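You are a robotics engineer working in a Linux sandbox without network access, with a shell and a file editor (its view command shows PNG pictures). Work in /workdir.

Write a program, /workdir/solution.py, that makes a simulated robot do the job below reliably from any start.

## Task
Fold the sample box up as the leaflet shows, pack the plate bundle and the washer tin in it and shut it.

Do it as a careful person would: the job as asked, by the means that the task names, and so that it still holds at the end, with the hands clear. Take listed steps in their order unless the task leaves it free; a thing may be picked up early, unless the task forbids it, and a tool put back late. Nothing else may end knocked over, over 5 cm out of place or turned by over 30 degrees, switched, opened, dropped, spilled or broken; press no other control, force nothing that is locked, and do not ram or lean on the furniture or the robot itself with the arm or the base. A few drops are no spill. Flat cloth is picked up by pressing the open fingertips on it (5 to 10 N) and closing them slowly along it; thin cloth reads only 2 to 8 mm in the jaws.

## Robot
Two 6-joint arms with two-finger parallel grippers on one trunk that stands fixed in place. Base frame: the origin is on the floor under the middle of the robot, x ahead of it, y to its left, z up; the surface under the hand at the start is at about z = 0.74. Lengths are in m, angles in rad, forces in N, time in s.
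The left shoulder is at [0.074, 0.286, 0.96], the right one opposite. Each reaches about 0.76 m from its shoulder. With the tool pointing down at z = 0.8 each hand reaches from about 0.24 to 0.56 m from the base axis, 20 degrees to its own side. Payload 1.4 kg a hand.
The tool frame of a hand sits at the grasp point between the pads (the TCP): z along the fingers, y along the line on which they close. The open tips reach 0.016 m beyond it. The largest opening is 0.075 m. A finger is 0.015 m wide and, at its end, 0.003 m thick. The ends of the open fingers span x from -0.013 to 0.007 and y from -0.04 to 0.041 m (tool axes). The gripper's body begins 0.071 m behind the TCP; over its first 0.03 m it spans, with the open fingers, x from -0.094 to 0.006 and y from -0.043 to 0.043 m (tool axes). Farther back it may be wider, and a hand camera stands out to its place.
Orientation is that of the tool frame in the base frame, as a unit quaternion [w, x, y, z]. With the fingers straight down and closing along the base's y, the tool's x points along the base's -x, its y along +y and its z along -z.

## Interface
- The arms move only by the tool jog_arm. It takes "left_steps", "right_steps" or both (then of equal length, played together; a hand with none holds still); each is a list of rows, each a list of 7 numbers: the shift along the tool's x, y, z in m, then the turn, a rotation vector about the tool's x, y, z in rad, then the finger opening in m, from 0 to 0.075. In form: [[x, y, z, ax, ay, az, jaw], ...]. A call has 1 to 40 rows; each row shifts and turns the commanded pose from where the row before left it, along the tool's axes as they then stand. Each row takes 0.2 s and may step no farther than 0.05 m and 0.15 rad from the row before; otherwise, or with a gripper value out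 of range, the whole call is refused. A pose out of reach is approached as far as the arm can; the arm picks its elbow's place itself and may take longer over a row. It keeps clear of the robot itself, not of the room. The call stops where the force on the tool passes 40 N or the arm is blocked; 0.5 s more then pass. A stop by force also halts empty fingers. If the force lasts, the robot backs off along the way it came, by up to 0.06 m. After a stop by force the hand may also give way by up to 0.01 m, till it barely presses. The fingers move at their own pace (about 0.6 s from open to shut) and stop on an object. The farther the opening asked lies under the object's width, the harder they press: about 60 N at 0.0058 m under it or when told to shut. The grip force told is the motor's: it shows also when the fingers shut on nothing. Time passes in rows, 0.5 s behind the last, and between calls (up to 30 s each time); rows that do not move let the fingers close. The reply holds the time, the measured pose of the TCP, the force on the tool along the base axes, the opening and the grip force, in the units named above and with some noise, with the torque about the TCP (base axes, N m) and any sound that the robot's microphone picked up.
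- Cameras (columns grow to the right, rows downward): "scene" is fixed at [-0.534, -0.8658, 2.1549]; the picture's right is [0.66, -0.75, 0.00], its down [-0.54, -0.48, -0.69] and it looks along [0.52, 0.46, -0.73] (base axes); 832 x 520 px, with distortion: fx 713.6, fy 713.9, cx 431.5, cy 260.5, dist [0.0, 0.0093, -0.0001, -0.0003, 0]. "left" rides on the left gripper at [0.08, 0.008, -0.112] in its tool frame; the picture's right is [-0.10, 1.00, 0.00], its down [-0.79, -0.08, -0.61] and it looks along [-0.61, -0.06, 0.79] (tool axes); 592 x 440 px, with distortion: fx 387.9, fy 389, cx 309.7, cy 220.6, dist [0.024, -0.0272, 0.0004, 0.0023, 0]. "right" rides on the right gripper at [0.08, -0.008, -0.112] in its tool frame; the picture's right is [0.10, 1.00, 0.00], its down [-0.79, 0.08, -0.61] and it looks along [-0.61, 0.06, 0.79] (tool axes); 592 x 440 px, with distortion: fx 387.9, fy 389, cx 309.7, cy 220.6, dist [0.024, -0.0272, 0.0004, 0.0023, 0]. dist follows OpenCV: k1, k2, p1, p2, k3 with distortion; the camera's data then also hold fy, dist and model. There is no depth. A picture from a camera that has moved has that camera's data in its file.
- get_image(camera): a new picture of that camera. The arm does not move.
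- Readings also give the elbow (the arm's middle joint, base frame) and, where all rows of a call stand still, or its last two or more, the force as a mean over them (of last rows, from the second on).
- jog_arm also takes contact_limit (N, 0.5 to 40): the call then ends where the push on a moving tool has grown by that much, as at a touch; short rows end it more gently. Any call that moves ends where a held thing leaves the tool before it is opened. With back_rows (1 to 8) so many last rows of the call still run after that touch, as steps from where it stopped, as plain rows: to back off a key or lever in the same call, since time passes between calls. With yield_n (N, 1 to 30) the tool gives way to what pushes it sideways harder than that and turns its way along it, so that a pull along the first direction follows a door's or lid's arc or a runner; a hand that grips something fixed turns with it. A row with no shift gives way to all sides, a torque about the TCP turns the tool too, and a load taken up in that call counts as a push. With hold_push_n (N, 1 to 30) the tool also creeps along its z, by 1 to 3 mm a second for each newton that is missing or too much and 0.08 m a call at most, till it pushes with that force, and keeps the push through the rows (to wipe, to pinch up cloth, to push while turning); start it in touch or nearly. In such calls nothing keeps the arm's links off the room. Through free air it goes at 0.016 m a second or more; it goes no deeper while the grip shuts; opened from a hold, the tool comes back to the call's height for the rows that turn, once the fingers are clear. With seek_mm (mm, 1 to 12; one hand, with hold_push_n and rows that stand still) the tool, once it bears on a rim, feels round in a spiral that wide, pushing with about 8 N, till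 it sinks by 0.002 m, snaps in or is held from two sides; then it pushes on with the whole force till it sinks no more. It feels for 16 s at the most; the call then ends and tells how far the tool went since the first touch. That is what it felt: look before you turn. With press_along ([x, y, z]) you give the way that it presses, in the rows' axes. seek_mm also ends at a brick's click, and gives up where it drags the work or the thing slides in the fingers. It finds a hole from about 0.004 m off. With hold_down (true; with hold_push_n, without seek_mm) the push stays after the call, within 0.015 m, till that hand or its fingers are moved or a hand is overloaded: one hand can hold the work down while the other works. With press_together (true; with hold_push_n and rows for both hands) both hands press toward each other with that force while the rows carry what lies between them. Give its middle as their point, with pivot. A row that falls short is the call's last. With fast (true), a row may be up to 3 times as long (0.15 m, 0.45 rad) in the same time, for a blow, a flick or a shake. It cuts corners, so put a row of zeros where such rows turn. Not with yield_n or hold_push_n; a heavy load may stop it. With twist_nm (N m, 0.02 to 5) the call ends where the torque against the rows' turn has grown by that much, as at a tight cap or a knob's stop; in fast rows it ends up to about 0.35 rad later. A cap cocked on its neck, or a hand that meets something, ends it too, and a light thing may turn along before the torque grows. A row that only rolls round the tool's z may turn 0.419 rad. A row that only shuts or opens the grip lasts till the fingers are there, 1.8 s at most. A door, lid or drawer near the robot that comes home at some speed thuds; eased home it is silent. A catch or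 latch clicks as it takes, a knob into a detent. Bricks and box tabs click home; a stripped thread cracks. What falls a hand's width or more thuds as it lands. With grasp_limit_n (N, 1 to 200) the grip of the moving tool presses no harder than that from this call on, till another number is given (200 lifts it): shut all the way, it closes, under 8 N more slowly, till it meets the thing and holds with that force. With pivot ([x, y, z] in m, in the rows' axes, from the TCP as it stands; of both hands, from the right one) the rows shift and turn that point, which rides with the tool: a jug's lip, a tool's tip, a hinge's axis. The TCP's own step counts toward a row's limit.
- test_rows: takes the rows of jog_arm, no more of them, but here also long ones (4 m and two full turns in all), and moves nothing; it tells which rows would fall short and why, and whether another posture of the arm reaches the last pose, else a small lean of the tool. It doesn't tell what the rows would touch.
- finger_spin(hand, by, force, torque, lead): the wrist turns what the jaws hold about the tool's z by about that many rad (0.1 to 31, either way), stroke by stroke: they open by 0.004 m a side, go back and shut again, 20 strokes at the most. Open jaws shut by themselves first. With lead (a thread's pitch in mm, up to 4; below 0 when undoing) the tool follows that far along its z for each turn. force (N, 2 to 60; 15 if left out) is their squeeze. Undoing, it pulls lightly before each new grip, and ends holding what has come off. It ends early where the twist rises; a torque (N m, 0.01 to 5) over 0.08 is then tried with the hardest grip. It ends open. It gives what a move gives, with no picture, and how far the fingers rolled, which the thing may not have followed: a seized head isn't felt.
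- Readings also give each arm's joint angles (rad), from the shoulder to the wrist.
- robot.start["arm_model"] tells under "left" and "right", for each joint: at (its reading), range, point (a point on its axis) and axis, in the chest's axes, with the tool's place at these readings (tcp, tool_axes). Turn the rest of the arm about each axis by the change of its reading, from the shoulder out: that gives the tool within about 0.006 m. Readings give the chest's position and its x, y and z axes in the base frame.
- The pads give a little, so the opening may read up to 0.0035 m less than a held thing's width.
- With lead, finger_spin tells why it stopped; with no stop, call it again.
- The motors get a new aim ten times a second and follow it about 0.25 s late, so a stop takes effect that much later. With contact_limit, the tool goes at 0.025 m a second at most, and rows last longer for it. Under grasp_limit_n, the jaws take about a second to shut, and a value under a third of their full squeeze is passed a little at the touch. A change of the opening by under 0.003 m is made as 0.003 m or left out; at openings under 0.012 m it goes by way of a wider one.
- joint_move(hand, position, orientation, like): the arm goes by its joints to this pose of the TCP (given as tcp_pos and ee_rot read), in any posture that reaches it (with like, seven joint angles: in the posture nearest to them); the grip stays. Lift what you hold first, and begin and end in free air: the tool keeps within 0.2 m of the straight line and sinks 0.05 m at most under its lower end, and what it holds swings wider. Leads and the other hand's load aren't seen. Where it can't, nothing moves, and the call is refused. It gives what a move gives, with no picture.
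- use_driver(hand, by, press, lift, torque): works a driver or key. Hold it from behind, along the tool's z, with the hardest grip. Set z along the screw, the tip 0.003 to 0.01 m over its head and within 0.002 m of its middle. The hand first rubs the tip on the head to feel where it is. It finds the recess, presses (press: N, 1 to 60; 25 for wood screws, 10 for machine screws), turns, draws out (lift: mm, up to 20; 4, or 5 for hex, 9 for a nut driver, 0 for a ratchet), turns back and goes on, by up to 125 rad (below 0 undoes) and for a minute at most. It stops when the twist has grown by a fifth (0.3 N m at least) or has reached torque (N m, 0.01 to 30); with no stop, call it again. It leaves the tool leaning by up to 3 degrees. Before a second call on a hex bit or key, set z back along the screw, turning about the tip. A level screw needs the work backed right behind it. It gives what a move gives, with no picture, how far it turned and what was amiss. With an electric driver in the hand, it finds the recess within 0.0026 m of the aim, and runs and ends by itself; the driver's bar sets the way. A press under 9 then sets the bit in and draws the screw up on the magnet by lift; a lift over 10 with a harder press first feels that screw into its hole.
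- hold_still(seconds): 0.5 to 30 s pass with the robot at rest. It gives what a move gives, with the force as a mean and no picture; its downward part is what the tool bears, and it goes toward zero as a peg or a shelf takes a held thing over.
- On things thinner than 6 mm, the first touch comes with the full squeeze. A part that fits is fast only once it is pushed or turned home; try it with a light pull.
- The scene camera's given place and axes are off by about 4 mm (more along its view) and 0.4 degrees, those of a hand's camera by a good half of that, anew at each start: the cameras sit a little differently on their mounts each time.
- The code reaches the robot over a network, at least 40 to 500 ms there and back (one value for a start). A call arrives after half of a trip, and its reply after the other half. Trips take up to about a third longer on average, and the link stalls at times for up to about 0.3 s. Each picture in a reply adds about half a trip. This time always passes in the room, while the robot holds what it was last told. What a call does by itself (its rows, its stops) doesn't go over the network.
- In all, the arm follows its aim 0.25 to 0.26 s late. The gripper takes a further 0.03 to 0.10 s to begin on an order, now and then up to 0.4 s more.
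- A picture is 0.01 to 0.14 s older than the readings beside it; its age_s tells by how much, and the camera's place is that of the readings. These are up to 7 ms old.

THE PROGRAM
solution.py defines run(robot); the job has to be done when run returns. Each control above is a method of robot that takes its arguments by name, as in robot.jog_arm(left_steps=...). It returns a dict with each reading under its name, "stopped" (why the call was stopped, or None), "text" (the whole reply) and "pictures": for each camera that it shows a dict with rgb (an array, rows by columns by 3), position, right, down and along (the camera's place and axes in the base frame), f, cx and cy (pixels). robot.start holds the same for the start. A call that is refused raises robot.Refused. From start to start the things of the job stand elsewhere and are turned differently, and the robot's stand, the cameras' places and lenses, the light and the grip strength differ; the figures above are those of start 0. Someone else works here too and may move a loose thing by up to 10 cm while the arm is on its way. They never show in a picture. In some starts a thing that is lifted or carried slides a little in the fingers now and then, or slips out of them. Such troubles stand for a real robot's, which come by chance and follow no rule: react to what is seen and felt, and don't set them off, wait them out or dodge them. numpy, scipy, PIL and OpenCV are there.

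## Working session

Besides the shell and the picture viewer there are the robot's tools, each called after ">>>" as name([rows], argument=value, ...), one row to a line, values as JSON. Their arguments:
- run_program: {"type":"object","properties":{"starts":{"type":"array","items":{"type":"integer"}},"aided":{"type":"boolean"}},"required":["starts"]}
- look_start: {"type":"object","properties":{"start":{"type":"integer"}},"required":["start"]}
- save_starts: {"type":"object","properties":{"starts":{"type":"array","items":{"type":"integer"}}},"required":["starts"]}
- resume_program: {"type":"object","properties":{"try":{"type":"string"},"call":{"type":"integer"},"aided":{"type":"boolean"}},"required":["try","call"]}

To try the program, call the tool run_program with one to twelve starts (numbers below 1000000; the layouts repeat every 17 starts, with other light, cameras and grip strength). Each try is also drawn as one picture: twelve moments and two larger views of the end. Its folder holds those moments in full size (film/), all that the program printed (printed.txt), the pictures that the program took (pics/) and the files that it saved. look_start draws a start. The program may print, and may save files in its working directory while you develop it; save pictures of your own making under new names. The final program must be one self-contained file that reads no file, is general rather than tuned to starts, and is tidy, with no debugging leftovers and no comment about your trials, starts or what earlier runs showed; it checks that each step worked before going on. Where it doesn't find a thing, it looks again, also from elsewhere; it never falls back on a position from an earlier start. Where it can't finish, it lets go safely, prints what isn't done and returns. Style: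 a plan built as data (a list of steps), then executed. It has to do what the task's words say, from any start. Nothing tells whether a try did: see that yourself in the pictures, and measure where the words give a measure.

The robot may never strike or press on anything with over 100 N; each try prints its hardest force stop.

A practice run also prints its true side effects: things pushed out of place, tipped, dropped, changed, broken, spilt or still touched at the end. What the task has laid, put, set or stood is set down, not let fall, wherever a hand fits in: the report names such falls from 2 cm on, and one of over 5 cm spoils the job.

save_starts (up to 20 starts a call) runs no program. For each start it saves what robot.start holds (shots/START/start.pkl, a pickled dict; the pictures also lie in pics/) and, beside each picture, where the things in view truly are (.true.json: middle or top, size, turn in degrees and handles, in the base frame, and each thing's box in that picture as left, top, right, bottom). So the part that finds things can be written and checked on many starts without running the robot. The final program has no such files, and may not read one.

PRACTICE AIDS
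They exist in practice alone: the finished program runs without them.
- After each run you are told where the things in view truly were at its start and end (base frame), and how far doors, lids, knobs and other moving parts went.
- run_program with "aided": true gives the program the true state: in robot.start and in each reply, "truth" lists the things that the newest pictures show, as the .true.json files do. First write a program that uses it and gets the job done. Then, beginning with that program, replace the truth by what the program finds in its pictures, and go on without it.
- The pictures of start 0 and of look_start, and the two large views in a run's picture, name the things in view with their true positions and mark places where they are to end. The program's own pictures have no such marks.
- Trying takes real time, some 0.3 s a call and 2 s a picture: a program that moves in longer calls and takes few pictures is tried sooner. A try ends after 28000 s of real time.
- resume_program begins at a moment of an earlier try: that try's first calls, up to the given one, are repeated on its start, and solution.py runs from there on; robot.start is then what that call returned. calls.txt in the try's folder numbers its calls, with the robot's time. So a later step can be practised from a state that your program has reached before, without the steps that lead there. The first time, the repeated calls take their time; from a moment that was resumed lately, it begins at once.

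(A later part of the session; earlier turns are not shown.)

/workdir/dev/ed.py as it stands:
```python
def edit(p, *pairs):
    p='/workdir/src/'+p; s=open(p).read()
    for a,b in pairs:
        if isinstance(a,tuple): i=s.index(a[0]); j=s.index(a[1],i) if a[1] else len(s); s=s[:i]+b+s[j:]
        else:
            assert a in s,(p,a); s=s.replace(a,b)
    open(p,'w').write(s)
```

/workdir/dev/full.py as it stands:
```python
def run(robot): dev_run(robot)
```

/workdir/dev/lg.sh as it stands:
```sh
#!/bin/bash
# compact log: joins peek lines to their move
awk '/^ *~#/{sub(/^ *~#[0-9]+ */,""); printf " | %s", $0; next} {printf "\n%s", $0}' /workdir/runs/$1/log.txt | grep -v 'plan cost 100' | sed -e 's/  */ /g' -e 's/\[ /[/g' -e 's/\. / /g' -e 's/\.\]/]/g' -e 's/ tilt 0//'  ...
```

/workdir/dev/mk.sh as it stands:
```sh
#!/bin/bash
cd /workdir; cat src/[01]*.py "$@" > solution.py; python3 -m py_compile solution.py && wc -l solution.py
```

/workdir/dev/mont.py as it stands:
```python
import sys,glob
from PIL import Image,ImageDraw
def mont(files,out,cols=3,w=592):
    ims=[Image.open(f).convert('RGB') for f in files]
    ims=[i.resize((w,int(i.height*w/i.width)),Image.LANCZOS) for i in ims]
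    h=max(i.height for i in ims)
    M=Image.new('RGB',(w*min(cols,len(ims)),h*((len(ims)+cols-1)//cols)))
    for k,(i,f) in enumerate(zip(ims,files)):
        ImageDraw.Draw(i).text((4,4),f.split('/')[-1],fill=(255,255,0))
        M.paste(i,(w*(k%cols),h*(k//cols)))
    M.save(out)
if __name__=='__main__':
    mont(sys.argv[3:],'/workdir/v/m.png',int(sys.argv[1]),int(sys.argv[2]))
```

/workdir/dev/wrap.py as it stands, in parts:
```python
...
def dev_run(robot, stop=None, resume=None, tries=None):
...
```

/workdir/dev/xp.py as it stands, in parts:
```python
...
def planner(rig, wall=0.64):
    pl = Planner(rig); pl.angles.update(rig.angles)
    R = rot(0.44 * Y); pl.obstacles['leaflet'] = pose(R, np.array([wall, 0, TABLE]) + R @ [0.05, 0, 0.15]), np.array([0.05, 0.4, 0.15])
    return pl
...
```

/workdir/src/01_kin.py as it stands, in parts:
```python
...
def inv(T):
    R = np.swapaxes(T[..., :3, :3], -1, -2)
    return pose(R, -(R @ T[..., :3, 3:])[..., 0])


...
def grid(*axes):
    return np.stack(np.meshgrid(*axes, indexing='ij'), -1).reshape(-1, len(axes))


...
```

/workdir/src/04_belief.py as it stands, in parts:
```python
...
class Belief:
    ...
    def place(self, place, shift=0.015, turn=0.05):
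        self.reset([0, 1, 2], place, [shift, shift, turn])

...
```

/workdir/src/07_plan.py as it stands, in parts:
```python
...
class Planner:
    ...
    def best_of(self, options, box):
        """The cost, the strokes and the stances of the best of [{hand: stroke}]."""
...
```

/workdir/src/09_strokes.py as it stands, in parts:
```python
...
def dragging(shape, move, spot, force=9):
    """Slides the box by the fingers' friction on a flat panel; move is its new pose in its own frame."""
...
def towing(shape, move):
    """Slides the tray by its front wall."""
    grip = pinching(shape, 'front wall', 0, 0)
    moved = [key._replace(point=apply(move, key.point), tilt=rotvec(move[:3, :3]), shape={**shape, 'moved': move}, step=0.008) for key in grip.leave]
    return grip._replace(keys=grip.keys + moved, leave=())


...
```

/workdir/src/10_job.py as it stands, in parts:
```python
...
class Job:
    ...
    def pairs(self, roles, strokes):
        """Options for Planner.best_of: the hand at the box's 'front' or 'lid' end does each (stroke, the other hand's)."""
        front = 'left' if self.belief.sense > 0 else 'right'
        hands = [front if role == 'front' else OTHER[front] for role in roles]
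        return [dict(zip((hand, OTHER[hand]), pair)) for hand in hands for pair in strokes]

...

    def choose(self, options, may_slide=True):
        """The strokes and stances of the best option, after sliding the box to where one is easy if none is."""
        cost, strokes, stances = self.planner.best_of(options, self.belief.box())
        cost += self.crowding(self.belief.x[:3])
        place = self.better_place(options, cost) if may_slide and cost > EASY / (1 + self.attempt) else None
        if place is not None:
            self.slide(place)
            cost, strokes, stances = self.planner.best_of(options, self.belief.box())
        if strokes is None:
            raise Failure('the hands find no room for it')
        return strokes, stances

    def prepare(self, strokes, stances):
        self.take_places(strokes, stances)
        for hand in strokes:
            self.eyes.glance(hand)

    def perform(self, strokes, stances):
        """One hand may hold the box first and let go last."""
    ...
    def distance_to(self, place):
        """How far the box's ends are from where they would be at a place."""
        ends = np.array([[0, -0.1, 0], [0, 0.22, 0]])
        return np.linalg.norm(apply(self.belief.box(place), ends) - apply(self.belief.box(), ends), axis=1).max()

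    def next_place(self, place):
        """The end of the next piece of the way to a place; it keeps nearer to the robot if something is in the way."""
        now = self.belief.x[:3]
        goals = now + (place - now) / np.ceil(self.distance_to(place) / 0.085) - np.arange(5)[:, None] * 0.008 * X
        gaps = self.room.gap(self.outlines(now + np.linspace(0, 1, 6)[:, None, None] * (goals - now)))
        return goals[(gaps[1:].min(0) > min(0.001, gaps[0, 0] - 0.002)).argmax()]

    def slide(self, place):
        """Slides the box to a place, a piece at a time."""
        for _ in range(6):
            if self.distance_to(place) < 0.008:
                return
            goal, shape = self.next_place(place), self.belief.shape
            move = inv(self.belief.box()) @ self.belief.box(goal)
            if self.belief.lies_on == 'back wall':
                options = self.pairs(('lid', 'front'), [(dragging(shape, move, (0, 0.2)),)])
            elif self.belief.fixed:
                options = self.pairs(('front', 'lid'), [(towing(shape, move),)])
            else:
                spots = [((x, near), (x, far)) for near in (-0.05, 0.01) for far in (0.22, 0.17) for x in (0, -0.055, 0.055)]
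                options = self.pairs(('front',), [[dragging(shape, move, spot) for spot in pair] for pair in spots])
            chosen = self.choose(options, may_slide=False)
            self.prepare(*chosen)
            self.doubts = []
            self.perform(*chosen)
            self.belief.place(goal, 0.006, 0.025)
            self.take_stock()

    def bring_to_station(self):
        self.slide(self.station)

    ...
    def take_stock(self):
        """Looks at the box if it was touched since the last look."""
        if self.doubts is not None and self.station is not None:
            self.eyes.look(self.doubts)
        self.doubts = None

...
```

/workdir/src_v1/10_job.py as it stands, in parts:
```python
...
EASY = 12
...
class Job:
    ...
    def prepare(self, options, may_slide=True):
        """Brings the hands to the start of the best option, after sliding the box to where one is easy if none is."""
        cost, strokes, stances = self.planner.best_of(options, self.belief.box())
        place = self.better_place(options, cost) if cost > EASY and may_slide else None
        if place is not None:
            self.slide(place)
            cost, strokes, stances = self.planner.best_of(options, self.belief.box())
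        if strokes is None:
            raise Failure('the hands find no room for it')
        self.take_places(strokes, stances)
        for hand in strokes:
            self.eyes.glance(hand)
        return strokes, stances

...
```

```bash
cd /workdir; W=170 dev/lg.sh 103_start15 | grep -v "^ fit" | tail -32 | cut -c1-170; echo; W=170 dev/lg.sh 102_start15 | grep -v "^ fit" | grep -n -B6 -A4 "40 N\|passed\|#545\|#572" | head -60
```

```text
 plan cost 1.9 option 0 of 3 {'l': ([-0.06, -0.64, -0.76], [0.08, 0.76, -0.64]), 'r': ([-0.19, 0.05, -0.98], [0.94, -0.26, -0.2])} at [352.1 -36.9] 3.8s
 #569 r aim [-0 138 3.4] miss [-0.9 1 1.4] F [-0.6 -0.7 22.7] w35.2
 #572 l aim [136.7 213 71.3] miss [1.2 -0.3 0.8] F [-0.4 -0.8 -0.3] w44.7 | nw 18 tilt 30
 #574 l aim [136.7 213 11.3] miss [2.9 -0.7 0.3] F [-0 0.5 0.9] w44.7 | nw 18 tilt 30
 #576 l aim [136.7 213 1.3] miss [2.7 -0.9 2 ] F [2.2 3.6 10.2] w44.7 | nw 18 tilt 30
 #578 l aim [136.7 213 1.3] miss [2.7 -0.9 2.2] F [2.7 3.7 10.3] w44.5 | nw 18 tilt 30
 #580 l aim [124.7 213 4.5] miss [2.7 -0.9 0.8] F [6.9 0.8 1.4] w45.1 | nw 19 tilt 30
 #582 l aim [121.6 213 13.5] miss [2 0.3 0.6] F [6.6 1 0.2] w45.1 | nw 31 tilt 30
 #584 l aim [115.5 213 22.5] miss [1.2 -0.4 0.7] F [6.3 1.6 0.7] w45.1 | nw 45 tilt 30
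 #586 l aim [107.5 213 29.9] miss [-5.9 0.7 3.5] F [5.8 1.1 0.7] w45.0 | nw 66 tilt 30
 #588 l aim [97.9 213 34.3] miss [-8 -0.1 2.8] F [4.8 -0.8 -1.6] w45.0 | nw 82 tilt 30
 #590 l aim [88 213 34.8] miss [-7.9 0.5 2.8] F [4.3 -0 0.2] w39.8 | nw 98 tilt 30
 #592 l aim [81.2 213 32.8] miss [-10.4 0.5 3.3] F [5.4 -0.3 1.8] w34.0 | nw 113 tilt 30
 #594 l aim [75.1 213 31.4] miss [-12.4 0.8 2.2] F [4 0.1 1.1] w28.3 | nw 126 tilt 30
 #596 l aim [69.2 213 29.1] miss [-13.7 1.4 1.3] F [3.3 -1 1.5] w21.5 | nw 137 tilt 30
 #598 l aim [64.1 213 25.5] miss [-12.9 1.1 1 ] F [2.2 -0.3 3.1] w21.5 | nw 146 tilt 30
 #600 l aim [59.9 213 20.8] miss [-12.4 1.3 0.4] F [2.8 -0.8 3 ] w21.5 | nw 155 tilt 30
 #602 l aim [56.9 213 15.3] miss [-11.1 1.4 0.3] F [-0.1 -0.8 3.5] w21.3 | nw 165 tilt 30
 #604 l aim [56.9 213 15.3] miss [-12.8 4 -4.7] F [0.8 -0.9 6.5] w21.3 | nw 172 tilt 30
 #607 l aim [56.9 213 15.3] miss [-9 1.2 -0.3] F [0.2 0.7 1.7] w21.1 | nw 164 tilt 30
 #609 l aim [59.9 213 20.8] miss [0.9 0.2 1.3] F [1.7 0.3 -1.1] w21.3 | nw 139 tilt 30
 #611 l aim [64.1 213 25.5] miss [3.8 1.4 -0.6] F [0.4 -0.4 1.3] w21.3 | nw 124 tilt 30
 #613 l aim [64.1 213 85.5] miss [-0.5 1.4 0.9] F [0.6 0.5 -1.1] w21.3 | nw 103 tilt 30
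 #616 r aim [-0 126.5 86.9] miss [-0.2 -0.7 -2.4] F [0.2 1.2 -0.5] w35.2

260- plan cost 0.0 option 0 of 2 {'l': ([0.03, -0.1, -1.0], [0.26, -0.96, 0.1])} at [349.3 -50.7] 0.2s
261- #536 l aim [0.7 224.2 73.8] miss [0.5 1 0.5] F [-0.1 -0.7 -0.6] w50.1
262- #539 1731s cpu285 back wall [352.4 -35.7 -7.8] err [-0.2 -1.8 -0.5] tilt 29
263- bw 30(30) flap 9(9) nw 18(18) nbe 93(93) fw 104(103) fbe 87(86)
264- plan cost 4.0 option 0 of 3 {'l': ([-0.06, -0.64, -0.76], [0.08, 0.76, -0.64]), 'r': ([-0.19, 0.05, -0.98], [0.94, -0.26, -0.2])} at [352.4 -35.7] 3.6s
265- #542 r aim [-0 138 3.4] miss [-0.5 1.4 1.4] F [-0.1 -0.7 23.1] w35.2
266: !! #545 stopped in row 8 (left hand): the force on the tool passed its limit at 40 N (the readings are from 
267:fold the near wing in: an arm was stopped: stopped in row 8 (left hand): the force on the tool passed its limit at 40 N (the readings are from after the stop); the comman
268- #550 l aim [122.4 230.8 34.3] miss [-0.1 0.6 1.4] F [0 0 -2] w45.0
269- #551 l aim [126.9 244.4 60.6] miss [-0.3 0 0.2] F [0.1 -1 -0.7] w45.0
270- #552 l aim [131.4 258 87 ] miss [-0.3 0.2 0.6] F [-1 -0.5 -1 ] w45.0
271- #553 l aim [136 271.6 113.4] miss [0.3 0.1 0.2] F [1.2 -1 -0.9] w45.0
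--
274- #556 r aim [10.3 134.3 93.1] miss [0.1 -1.1 -2.1] F [0 -1.2 -0.5] w35.2
275- #566 1794s cpu313 back wall [352.1 -36.9 -7.9] err [-0.5 -2.9 -0.6] tilt 29
276- bw 30(30) flap 10(9) nw 19(18) nbe 93(93) fw 103(103~) fbe 86(86)
277-=== #566 1794s fold the near wing in attempt 2
278- plan cost 2.4 option 0 of 3 {'l': ([-0.06, -0.64, -0.76], [0.08, 0.76, -0.64]), 'r': ([-0.19, 0.05, -0.98], [0.94, -0.26, -0.2])} at [352.1 -36.9] 2.7s
279- #569 r aim [-0 138 3.4] miss [-0.6 0.8 1.9] F [0.4 -0.8 21.9] w35.2
280: !! #572 stopped in row 8 (left hand): the force on the tool passed its limit at 40 N (the readings are from 
281:fold the near wing in: an arm was stopped: stopped in row 8 (left hand): the force on the tool passed its limit at 40 N (the readings are from after the stop); the comman
282- #577 l aim [122.2 228.1 34.1] miss [-0.4 -0.7 1.5] F [0.2 -0.7 -0.9] w44.7
283- #578 l aim [126.7 241.7 60.4] miss [0.4 0.1 1.1] F [-1.3 -0.5 -0.6] w44.7
284- #579 l aim [131.2 255.3 86.8] miss [-0.2 0.4 0.9] F [0.1 0.2 0.1] w44.7
285- #580 l aim [135.7 269 113.1] miss [0.1 0.4 1.4] F [-0.2 0.1 -0.7] w44.7
```

```bash
cd /workdir; ls runs/103_start15/pics | head -20; grep -n "!!" runs/103_start15/log.txt | cut -c1-200; cat runs/103_start15/printed.txt | tail -20 | cut -c1-300; grep -n "^57[0-9]" runs/103_start15/calls.txt | cut -c1-200; tail -8 runs/103_start15/calls.txt | cut -c1-200
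```

```text
627_right.json
627_right.png
629_right.json
629_right.png
632_left.json
632_left.png
634_left.json
634_left.png
636_left.json
636_left.png
638_left.json
638_left.png
640_left.json
640_left.png
642_left.json
642_left.png
644_left.json
644_left.png
646_left.json
646_left.png
570:570 1816.1 s jog_arm
571:571 1816.3 s get_image
572:572 1817.4 s jog_arm
573:573 1817.7 s get_image
574:574 1819.1 s jog_arm
575:575 1819.3 s get_image
576:576 1820.8 s jog_arm
577:577 1821.1 s get_image
578:578 1822.1 s jog_arm
579:579 1822.4 s get_image
612 1855.2 s get_image
613 1856.6 s jog_arm
614 1856.9 s get_image
615 1861.9 s jog_arm
616 1866.7 s jog_arm
617 1866.9 s get_image
618 1867.2 s get_image
619 1867.6 s get_image
```

```bash
cd /workdir; ls runs/103_start15/pics | grep png | tr '\n' ' '; ls runs/103_start15/film; ls runs/103_start15 | head -30; cat src/02_body.py
```

```text
627_right.png 629_right.png 632_left.png 634_left.png 636_left.png 638_left.png 640_left.png 642_left.png 644_left.png 646_left.png 648_left.png 650_left.png 652_left.png 654_left.png 656_left.png 658_left.png 660_left.png 662_left.png 664_left.png 666_left.png 670_left.png 672_left.png 674_left.png 676_left.png 679_scene.png 680_left.png 681_right.png 00_510s.png
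01_572s.png
02_678s.png
03_770s.png
04_855s.png
05_949s.png
06_1122s.png
07_1253s.png
08_1406s.png
09_1561s.png
10_1851s.png
11_1868s.png
calls.txt
film
film.png
log.txt
pics
printed.txt
sight0568.pkl
sight0571.pkl
solution.py


# ---------------------------------------------------------------- the robot's shape, as balls (x, y, z, radius)

def row_of_balls(a, b, r0, r1, n):
    return np.linspace(np.r_[a, r0], np.r_[b, r1], n)


UPPER_ARM = row_of_balls([0, 0, 0.09], [0, 0, 0.264], 0.042, 0.042, 5)
FOREARM = np.vstack([row_of_balls([0, 0, 0.01], [0.05, 0, 0.06], 0.045, 0.04, 3),
                     row_of_balls([0.09, 0, 0.06], [0.245, 0, 0.06], 0.033, 0.038, 6)])
GUARDED_FOREARM = FOREARM + [0, 0, 0, 0.012]
WRIST = np.array([[0.025, 0, 0.04, 0.035], [0.074, 0, 0.055, 0.036], [0.074, 0, 0.075, 0.036]])
PALM = np.vstack([row_of_balls([-0.044, 0, -0.185], [-0.044, 0, -0.115], 0.034, 0.034, 4),
                  row_of_balls([0.005, 0, -0.124], [0.065, 0, -0.122], 0.009, 0.009, 5), [[0.088, 0, -0.122, 0.018]]]
                 + [row_of_balls([-0.082, y, -0.085], [-0.006, y, -0.085], 0.016, 0.016, 4) for y in (-0.03, 0, 0.03)])
FINGER = np.vstack([row_of_balls([0.003, 0.002, 0.013], [0.0, 0.008, -0.064], 0.003, 0.009, 9),
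                    row_of_balls([-0.004, 0.002, 0.013], [-0.036, 0.005, -0.032], 0.003, 0.006, 7),
                    row_of_balls([-0.048, 0.007, -0.046], [-0.086, 0.008, -0.062], 0.007, 0.009, 4), [[-0.025, 0.007, -0.055, 0.01]]])


def as_balls(points, radius=0.0):
    return np.concatenate([points, np.full(points.shape[:-1] + (1,), radius)], -1)


def placed(T, balls):
    P = apply(T, balls[:, :3])
    return np.concatenate([P, np.broadcast_to(balls[:, 3:], P.shape[:-1] + (1,))], -1)


def hand_balls(jaw):
    finger = FINGER + [0, jaw / 2, 0, 0]
    return np.vstack([finger, finger * [1, -1, 1, 1], PALM])


def arm_balls(hand, q, jaw, forearm=FOREARM):
    F = chain(hand, q)
    return np.concatenate([placed(F[6], hand_balls(jaw)), placed(F[3], WRIST), placed(F[2], forearm), placed(F[1], UPPER_ARM)], -2)


def ball_gap(A, B):
    """The least distance between two sets of balls."""
    a, b = A[..., :3], B[..., :3]
    d = (a * a).sum(-1)[..., None] + (b * b).sum(-1)[..., None, :] - 2 * a @ np.swapaxes(b, -1, -2)
    return (np.sqrt(np.maximum(d, 0)) - A[..., 3:] - B[..., None, :, 3]).min((-1, -2))


def block_gaps(balls, T, half):
    """The distance of each ball from a block with this pose and these half sizes."""
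    d = np.abs((balls[..., :3] - T[:3, 3]) @ T[:3, :3]) - half
    return np.linalg.norm(np.maximum(d, 0), axis=-1) + np.minimum(d.max(-1), 0) - balls[..., 3]


def trunk_gap(balls):
    shelf = block_gaps(balls, pose(p=[0, 0, 0.865]), [0.171, 0.45, 0.028]).min(-1)
    mast = (np.hypot(balls[..., 0] + 0.02, balls[..., 1]) - np.where(balls[..., 2] < 0.86, 0.13, 0.06) - balls[..., 3]).min(-1)
    return np.minimum(shelf, mast)
```

```bash
cd /workdir; python3 dev/mont.py 2 700 runs/103_start15/pics/634_left.png runs/103_start15/pics/636_left.png runs/103_start15/pics/679_scene.png runs/103_start15/film/10_1851s.png
```

```text
(no output)
```

View /workdir/v/m.png

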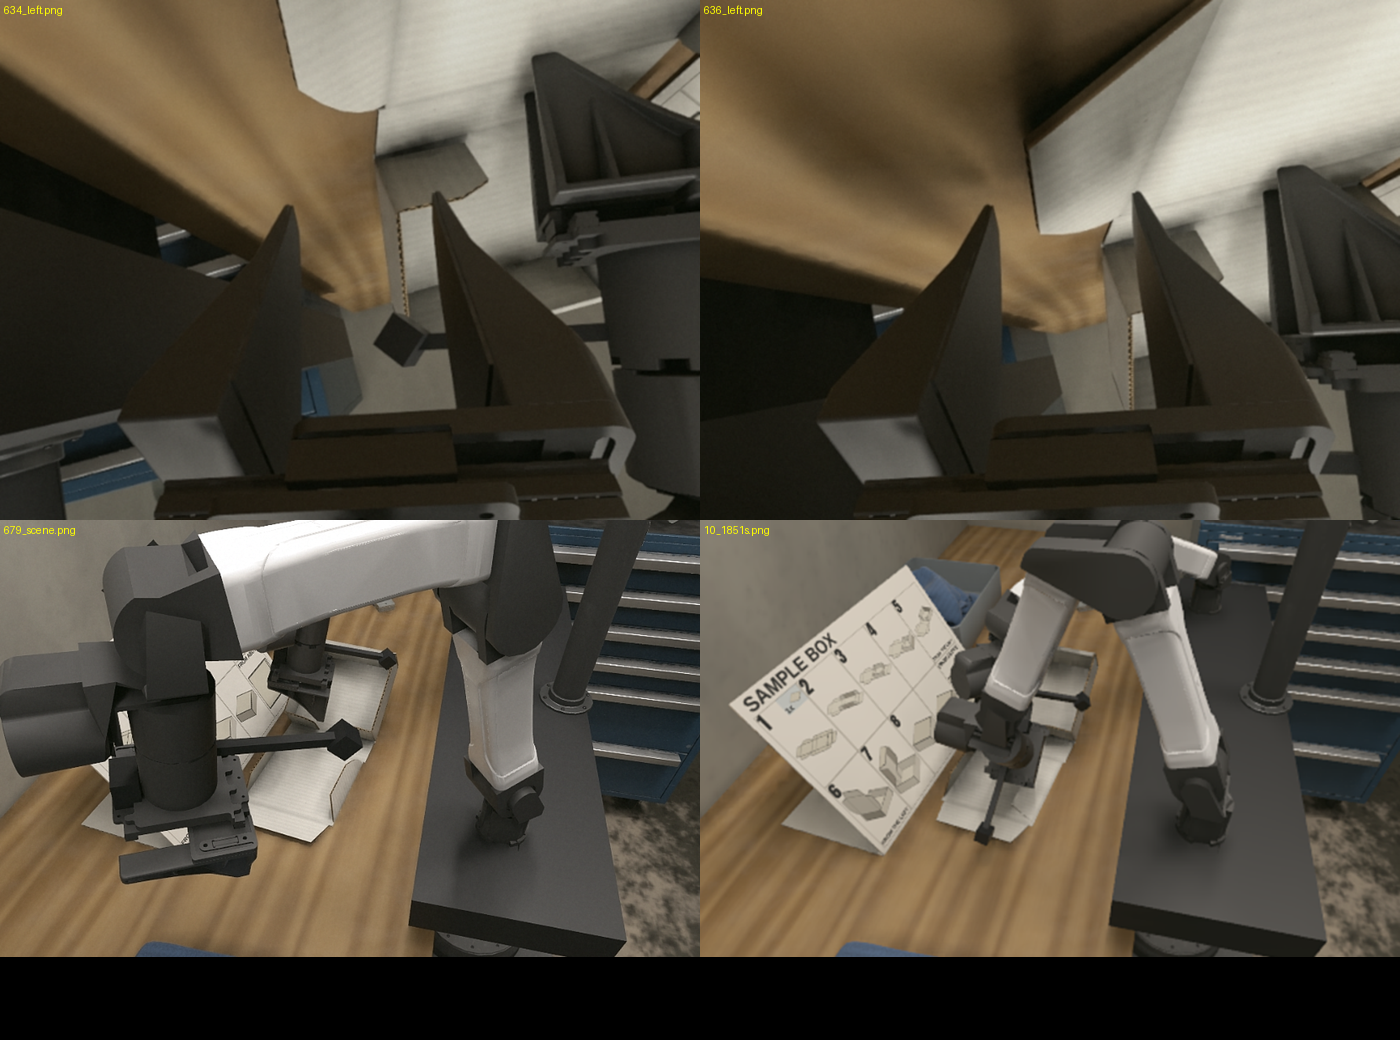

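```bash
cd /workdir/dev; cat > /tmp/e.py <<'EOF'
from ed import edit
edit('10_job.py',
 (("    def choose(self, options, may_slide=True):", "        cost, strokes"), "    def choose(self, options):\n        \"\"\"The strokes and stances of the best option, after sliding the box to where one is easy if none is.\"\"\"\n"),
 ("if may_slide and cost > EASY", "if cost > EASY"),
)
EOF
cat ed.py; grep -n "=== " ../runs/102_start15/log.txt | tail -22
```

```text
def edit(p, *pairs):
    p='/workdir/src/'+p; s=open(p).read()
    for a,b in pairs:
        if isinstance(a,tuple): i=s.index(a[0]); j=s.index(a[1],i) if a[1] else len(s); s=s[:i]+b+s[j:]
        else:
            assert a in s,(p,a); s=s.replace(a,b)
    open(p,'w').write(s)
25:=== #201 572s crack the front wall attempt 0
89:=== #235 696s crack the front wall attempt 1
163:=== #268 815s roll the front wall over attempt 0
209:=== #302 900s see that the near back ear is in attempt 0
221:=== #313 929s crack the far wing attempt 0
233:=== #324 967s crack the near wing attempt 0
257:=== #344 1034s crack the near wing attempt 1
270:=== #358 1059s crack the near wing attempt 2
295:=== #376 1155s crack the flap attempt 0
307:=== #387 1194s crack the flap attempt 1
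319:=== #398 1231s fold the back wall up attempt 0
328:=== #408 1278s fold the far wing in attempt 0
362:=== #433 1375s fold the near wing in attempt 0
444:=== #474 1507s fold the near wing in attempt 1
526:=== #515 1635s fold the near wing in attempt 2
626:=== #566 1794s fold the near wing in attempt 2
664:=== #593 1866s fold the near wing in attempt 2
677:=== #607 1931s fold the flap in attempt 0
690:=== #621 1979s set the tray down attempt 0
698:=== #628 2002s pack the plate bundle attempt 0
715:=== #645 2044s pack the washer tin attempt 0
732:=== #662 2087s shut the lid attempt 0
```

```bash
cd /workdir/dev; cat > /tmp/e.py <<'EOF'
from ed import edit
edit('10_job.py',
 ("def choose(self, options, may_slide=True):", "def choose(self, options):"),
 ("if may_slide and cost > EASY", "if cost > EASY"),
 (("    def slide(self, place):", "    def bring_to_station"), '''    def ways_to_slide(self, move):
        """The tray is towed if it stands on its base; else both hands drag the card that lies flat."""
        shape, on_base = self.belief.shape, self.belief.lies_on == 'base'
        if self.belief.fixed and on_base:
            return self.pairs(('front', 'lid'), [(towing(shape, move),)])
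        spots = grid((-0.05, 0.01) if on_base else (0.138, 0.16), (0.22, 0.17) if on_base else (0.265, 0.24), (0, -0.055, 0.055))
        return self.pairs(('front',), [[dragging(shape, move, (x, y)) for y in ys] for *ys, x in spots])

    def slide(self, place):
        """Slides the box to a place, a piece at a time, as far as the hands can."""
        for _ in range(6):
            if self.distance_to(place) < 0.008:
                return
            goal, box = self.next_place(place), self.belief.box()
            _, strokes, stances = self.planner.best_of(self.ways_to_slide(inv(box) @ self.belief.box(goal)), box)
            if strokes is None:
                return
            self.prepare(strokes, stances)
            self.doubts = []
            self.perform(strokes, stances)
            self.belief.place(goal, 0.006, 0.025)
            self.take_stock()

'''),
)
EOF
PYTHONPATH=. python3 /tmp/e.py; cd ..; cat src/03_card.py | sed -n 1,80p; cat dev/x.py; sed -n 362,372p runs/102_start15/log.txt | cut -c1-200
```

```text
# ---------------------------------------------------------------- the box
# Its frame has the origin in the middle of the base, y toward the lid and x toward the robot.

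CARD = 0.003
Panel = namedtuple('Panel', 'parent hinge out outline')


def flat_blank():
    """Each panel with a point of its crease, the way from there to its far edge, and its outline (drawn in mm)."""
    def both(half):
        return half + [(-x, y) for x, y in half[::-1]]

    drawn = {'base': (None, (0, 0), (0, 1), both([(86.5, -81.6), (86.5, 81.6)])),
             'front wall': ('base', (0, -81.6), (0, -1), both([(87.5, -81.6), (87.5, -136.7)])),
             'wall top': ('front wall', (0, -136.7), (0, -1), both([(86, -136.7), (84.6, -143.3)])),
             'inner wall': ('wall top', (0, -143.3), (0, -1), both([(84.6, -143.3), (81.3, -198.2), (65, -198.2),
                                                                    (62.5, -201.5), (33.5, -201.5), (31, -198.2)])),
             'back wall': ('base', (0, 81.6), (0, 1), both([(83.3, 81.6), (83.3, 136.6)])),
             'lid': ('back wall', (0, 136.6), (0, 1), both([(83.3, 136.6), (83.3, 289.6)])),
             'flap': ('lid', (0, 289.6), (0, 1), both([(77.5, 289.6), (66, 336)]))}
    side = [(86.5, -78.2), (141.8, -78.2), (141.8, 78.2), (86.5, 78.2)]
    wing = [(82.2, 143.5), (90, 145), (98, 150.5), (108, 159), (116, 170), (129.5, 194), (129.5, 265), (82.2, 282.5)]
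    ear = [(89.5, 78.2), (89.5, 138.3), (131, 138.3), (140.3, 119.5), (140.3, 78.2)]
    for s, which in ((1, 'near'), (-1, 'far')):
        drawn[which + ' side'] = 'base', (86.5 * s, 0), (s, 0), np.multiply(side, (s, 1))
        drawn[which + ' wing'] = 'lid', (82.2 * s, 213), (s, 0), np.multiply(wing, (s, 1))
        for e, end in ((-1, 'front'), (1, 'back')):
            drawn['%s %s ear' % (which, end)] = which + ' side', (114.9 * s, 78.2 * e), (0, e), np.multiply(ear, (s, e))
    return {name: Panel(parent, np.r_[np.array(hinge) / 1000, CARD / 2], np.r_[out, 0.0], np.array(outline) / 1000)
            for name, (parent, hinge, out, outline) in drawn.items()}


PANELS = flat_blank()
CREASES = list(PANELS)[1:]
FRONT = ('front wall', 'wall top', 'inner wall')
TRAY = FRONT + ('near side', 'far side', 'near front ear', 'far front ear')


def crease_axis(name):
    return np.cross(PANELS[name].out, Z)


def width(name):
    panel = PANELS[name]
    return 0.057 if name == 'inner wall' else ((panel.outline - panel.hinge[:2]) @ panel.out[:2]).max()


def bending(name, degrees):
    R = rot(np.radians(degrees)[..., None] * crease_axis(name))
    return pose(R, PANELS[name].hinge - R @ PANELS[name].hinge)


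def panel_poses(shape):
    """For each panel, what carries its points from the flat blank to the box folded by {crease: degrees}. The panel
    named under 'held' stays where it lay, unless all is carried on by a pose under 'moved'."""
    poses = {'base': np.eye(4)}
    for name in CREASES:
        poses[name] = poses[PANELS[name].parent] @ bending(name, shape[name])
    back = shape.get('moved', np.eye(4)) @ inv(poses[shape['held']])
    return {name: back @ T for name, T in poses.items()}


def stacked_poses(shape):
    return np.stack(np.broadcast_arrays(*panel_poses(shape).values()), -3)


def panel_blocks(box, shape):
    blocks = []
    for name, T in panel_poses(shape).items():
        low, high = PANELS[name].outline.min(0), PANELS[name].outline.max(0)
        blocks.append((box @ T @ pose(p=np.r_[(low + high) / 2, CARD / 2]), np.r_[(high - low) / 2, CARD / 2]))
    return blocks


def blank_drawing():
    """The flat blank at 0.5 mm a cell, each panel filled with its number."""
    drawing = np.full((1400, 1400), -1, np.int32)
    for number, panel in enumerate(PANELS.values()):
def run(robot):
    robot = Counter(robot); job, title = load_state(robot, '/workdir/runs/102_start15/state0566.pkl')
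    watch('near wing', hands=['left'])
    step = [s for s in make_plan() if s.title == title][0]
    with suppress(Failure): step.action(job, *step.arguments)
    for c in ('scene', 'left', 'right'): robot.get_image(camera=c)
=== #433 1375s fold the near wing in attempt 0
    plan cost 100.0 option None of 3  at [ 332.1 -112. ] 0.8s
    plan cost 100.0 option None of 3  at [ 330. -110.] 0.8s
    plan cost 100.0 option None of 3  at [ 317.5 -110. ] 0.8s
    plan cost 100.0 option None of 3  at [ 342.5 -110. ] 0.8s
    plan cost 100.0 option None of 3  at [ 330. -110.] 0.9s
    plan cost 100.0 option None of 3  at [ 330. -110.] 0.8s
    plan cost 100.0 option None of 3  at [ 330. -150.] 0.9s
    plan cost 100.0 option None of 3  at [330. -70.] 0.8s
    plan cost 100.0 option None of 3  at [ 317.5 -110. ] 0.8s
    plan cost 100.0 option None of 3  at [ 342.5 -110. ] 0.9s
```

```bash
cd /workdir; cat > dev/x.py <<'EOF'
def run(robot): dev_run(robot, stop='fold the flap in', resume='/workdir/runs/102_start15/state0433.pkl')
EOF
dev/mk.sh dev/wrap.py dev/x.py; head -3 runs/102_start15/calls.txt; wc -l runs/102_start15/calls.txt; ls runs/102_start15/state04*
```

```text
2404 solution.py
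1 0.9 s joint_move
2 1.8 s joint_move
3 4.2 s jog_arm
672 runs/102_start15/calls.txt
runs/102_start15/state0408.pkl
runs/102_start15/state0433.pkl
runs/102_start15/state0474.pkl
```

>>> resume_program(try="102_start15", call=433, aided=true)

```text
start 15: the program ran to its end; ended at 1519 s after 44 calls; force stops 0; side effects: none; picture: runs/104_start15/film.png
truly, at the start (base frame, m): sample box middle [0.326, 0.072, 0.741], turned -3.0 degrees; plate bundle middle [0.261, -0.228, 0.748], turned -57.0 degrees; sample box inside top [0.326, 0.074, 0.743], turned -3.0 degrees; washer tin middle [0.406, -0.211, 0.748], turned -77.0 degrees; sample box back wall middle [0.332, 0.181, 0.741], turned to -0.0 degrees (shut 90.0, open 0.0); sample box left side middle [0.212, 0.079, 0.741], turned to -0.0 degrees (shut 90.0, open 0.0); sample box right side middle [0.44, 0.065, 0.741], turned to -0.0 degrees (shut 90.0, open 0.0); sample box front wall middle [0.32, -0.037, 0.741], turned to -0.0 degrees (shut 90.0, open 0.0); sample box inner wall middle [0.316, -0.098, 0.741], turned to 0.0 degrees (shut 90.0, open 0.0); sample box left back ear middle [0.218, 0.186, 0.741], turned to 0.0 degrees (shut 90.0, open 0.0); sample box wall top middle [0.318, -0.068, 0.741], turned to -0.0 degrees (shut 90.0, open 0.0); sample box right back ear middle [0.446, 0.173, 0.741], turned to 0.0 degrees (shut 90.0, open 0.0); sample box left front ear middle [0.206, -0.029, 0.741], turned to -0.0 degrees (shut 90.0, open 0.0); sample box right front ear middle [0.433, -0.042, 0.741], turned to -0.0 degrees (shut 90.0, open 0.0); sample box lid middle [0.338, 0.285, 0.741], turned to 0.0 degrees (shut 90.0, open 0.0); folding leaflet middle [0.588, 0.147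, 0.873], turned -96.0 degrees
truly, at the end (base frame, m): sample box middle [0.356, -0.063, 0.785], turned -5.0 degrees; plate bundle middle [0.361, -0.475, 0.748], turned -57.0 degrees; sample box inside top [0.356, -0.06, 0.785], turned -5.0 degrees; washer tin middle [0.504, -0.434, 0.748], turned -77.0 degrees; folded work shirt middle [0.34, 0.646, 0.769], turned -89.0 degrees; sample box lid flap middle [0.382, 0.236, 0.745], turned to 8.3 degrees (shut 90.0, open 0.0); sample box front wall middle [0.351, -0.117, 0.852], turned to 89.5 degrees (shut 90.0, open 0.0); sample box inner wall middle [0.351, -0.111, 0.848], turned to 92.5 degrees (shut 90.0, open 0.0); sample box wall top middle [0.352, -0.1, 0.873], turned to 86.7 degrees (shut 90.0, open 0.0); sample box left lid wing middle [0.297, 0.148, 0.762], turned to 102.9 degrees (shut 90.0, open 0.0); sample box lid middle [0.373, 0.137, 0.742], turned to -0.3 degrees (shut 90.0, open 0.0); sample box right lid wing middle [0.451, 0.134, 0.762], turned to 102.9 degrees (shut 90.0, open 0.0)
truly, parts that move: sample box back wall turns from 90 (shut) to 0 (open) degrees: -0 at the start, -2.4 to 89.2 on the way, 32.2 at the end; sample box left side turns from 90 (shut) to 0 (open) degrees: -0 at the start, -0 to 91.4 on the way, 89.4 at the end; sample box right side turns from 90 (shut) to 0 (open) degrees: -0 at the start, -0 to 91.4 on the way, 90.5 at the end; sample box front wall turns from 90 (shut) to 0 (open) degrees: -0 at the start, -0.1 to 90.5 on the way, 89.5 at the end; sample box inner wall turns from 90 (shut) to 0 (open) degrees: 0 at the start, 0 to 109.7 on the way, 92.5 at the end; sample box left back ear turns from 90 (shut) to 0 (open) degrees: 0 at the start, -0.9 to 168.7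 on the way, 93.1 at the end; sample box wall top turns from 90 (shut) to 0 (open) degrees: -0 at the start, -0 to 96 on the way, 86.7 at the end; sample box right back ear turns from 90 (shut) to 0 (open) degrees: 0 at the start, 0 to 89.6 on the way, 86.4 at the end
END None
```

```bash
cd /workdir; W=170 dev/lg.sh 104_start15 | grep -v "^ fit" | grep -v "plan cost 100" | cut -c1-170 | tail -48
```

```text
=== #433 0s fold the near wing in attempt 0
 plan cost 1.5 option 1 of 3 {'l': ([0.0, -0.64, -0.76], [0.0, 0.76, -0.64]), 'r': ([-0.2, 0.0, -0.98], [0.98, -0.01, -0.2])} at [355 -70] 3.8s
 plan cost 0.1 option 0 of 12 {'r': ([-0.07, -0.07, -1.0], [0.71, 0.69, -0.1]), 'l': ([0.1, -0.38, -0.92], [0.24, -0.89, 0.39])} at [332.1 -112 ] 0.7s
 #438 r aim [-51.6 178.4 73.2] miss [0.5 0.7 -2.7] F [-0.3 0.7 -0.1] w49.9
 #438 l aim [-74 302.9 76.1] miss [0.1 -0.5 2.4] F [0.2 0.2 -1 ] w50.1
 #441 1416s cpu22 back wall [348.9 -89.4 -1.2] err [3.4 -0.5 0.3] tilt 32
 bw 32(32) flap 9(8) nw 18(18) nbe 95(93) fw 103(103) fbe 87(86)
 plan cost 0.1 option 0 of 12 {'r': ([-0.07, -0.07, -1.0], [0.71, 0.69, -0.1]), 'l': ([0.1, -0.38, -0.92], [0.24, -0.89, 0.39])} at [348.9 -89.4] 0.8s
 #445 r aim [-21.5 159 73.2] miss [0.4 1.7 -1.6] F [-2 1.6 -0.4] w49.9
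 #445 l aim [-34.5 284.8 76.1] miss [-0.8 -0.4 0.9] F [-2.7 -0.4 -1.9] w50.1
 #448 1431s cpu24 back wall [353.4 -80.5 -3.4] err [2.4 -0.3 0.1] tilt 32
 bw 33(32) flap 9(8) nw 17(18) nbe 96(93) fw 102(103) fbe 87(86)
 plan cost 0.1 option 0 of 12 {'r': ([-0.07, -0.07, -1.0], [0.71, 0.69, -0.1]), 'l': ([0.08, -0.29, -0.96], [0.25, -0.92, 0.3])} at [353.4 -80.5] 0.7s
 #452 r aim [-11.4 150.6 73.2] miss [0.5 1.4 -1 ] F [-1.7 1.3 0.1] w49.9
 #452 l aim [-19.8 276.6 75.4] miss [-0.4 0.3 1.2] F [0.3 -0.3 -0.3] w50.1
 #455 1445s cpu26 back wall [355.7 -76.2 -4.4] err [1.7 -0.2 0.1] tilt 32
 bw 33(32) flap 9(8) nw 17(18) nbe 96(93) fw 104(103) fbe 88(86)
 plan cost 0.1 option 0 of 12 {'r': ([-0.07, -0.07, -1.0], [0.71, 0.69, -0.1]), 'l': ([0.08, -0.29, -0.96], [0.25, -0.92, 0.3])} at [355.7 -76.2] 0.7s
 #459 r aim [-6.5 146.3 73.2] miss [3.3 1.5 -2.9] F [1.6 -2.2 -0.1] w49.9
 #459 l aim [-12.7 272.3 75.4] miss [-0.3 0.6 2.3] F [-1.1 0.7 -0.9] w50.1
 #462 1459s cpu28 back wall [356.6 -74.4 -4.9] err [1.7 -0.3 0.1] tilt 32
 bw 33(32) flap 9(8) nw 17(18) nbe 97(93) fw 104(103) fbe 88(86)
 plan cost 3.0 option 1 of 3 {'l': ([0.04, -0.39, -0.92], [0.09, -0.92, 0.39]), 'r': ([-0.08, 0.29, -0.96], [0.25, -0.92, -0.3])} at [356.6 -74.4] 3.7s
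 #465 r aim [-20 145 3.6] miss [0 2.6 1.5] F [0.1 -1.6 22.3] w34.9
 #468 l aim [137.1 213 2.9] miss [1.8 0.3 1.7] F [-0.2 4.9 10.2] w44.9
 #469 l aim [58.1 213 19.2] miss [-12.2 4.6 -7.6] F [0.1 -1.5 4.7] w19.8
 #471 l aim [65.9 213 88.3] miss [-1.5 -0.3 3 ] F [-1.7 0.8 -0.9] w19.6
 #473 r aim [-20 130.8 92.9] miss [0.5 -0.3 -2.3] F [-0.4 -0.5 -1.2] w34.9
 #476 1512s cpu34 back wall [357.6 -74.2 -4.9] err [2.7 0.1 0.1] tilt 32
 bw 32(32) flap 9(8) nw 103(103) nbe 95(93) fw 104(103~) fbe 87(86)
END None 1519s
```

```bash
cd /workdir; dev/mk.sh dev/wrap.py dev/full.py
```

```text
2404 solution.py
```

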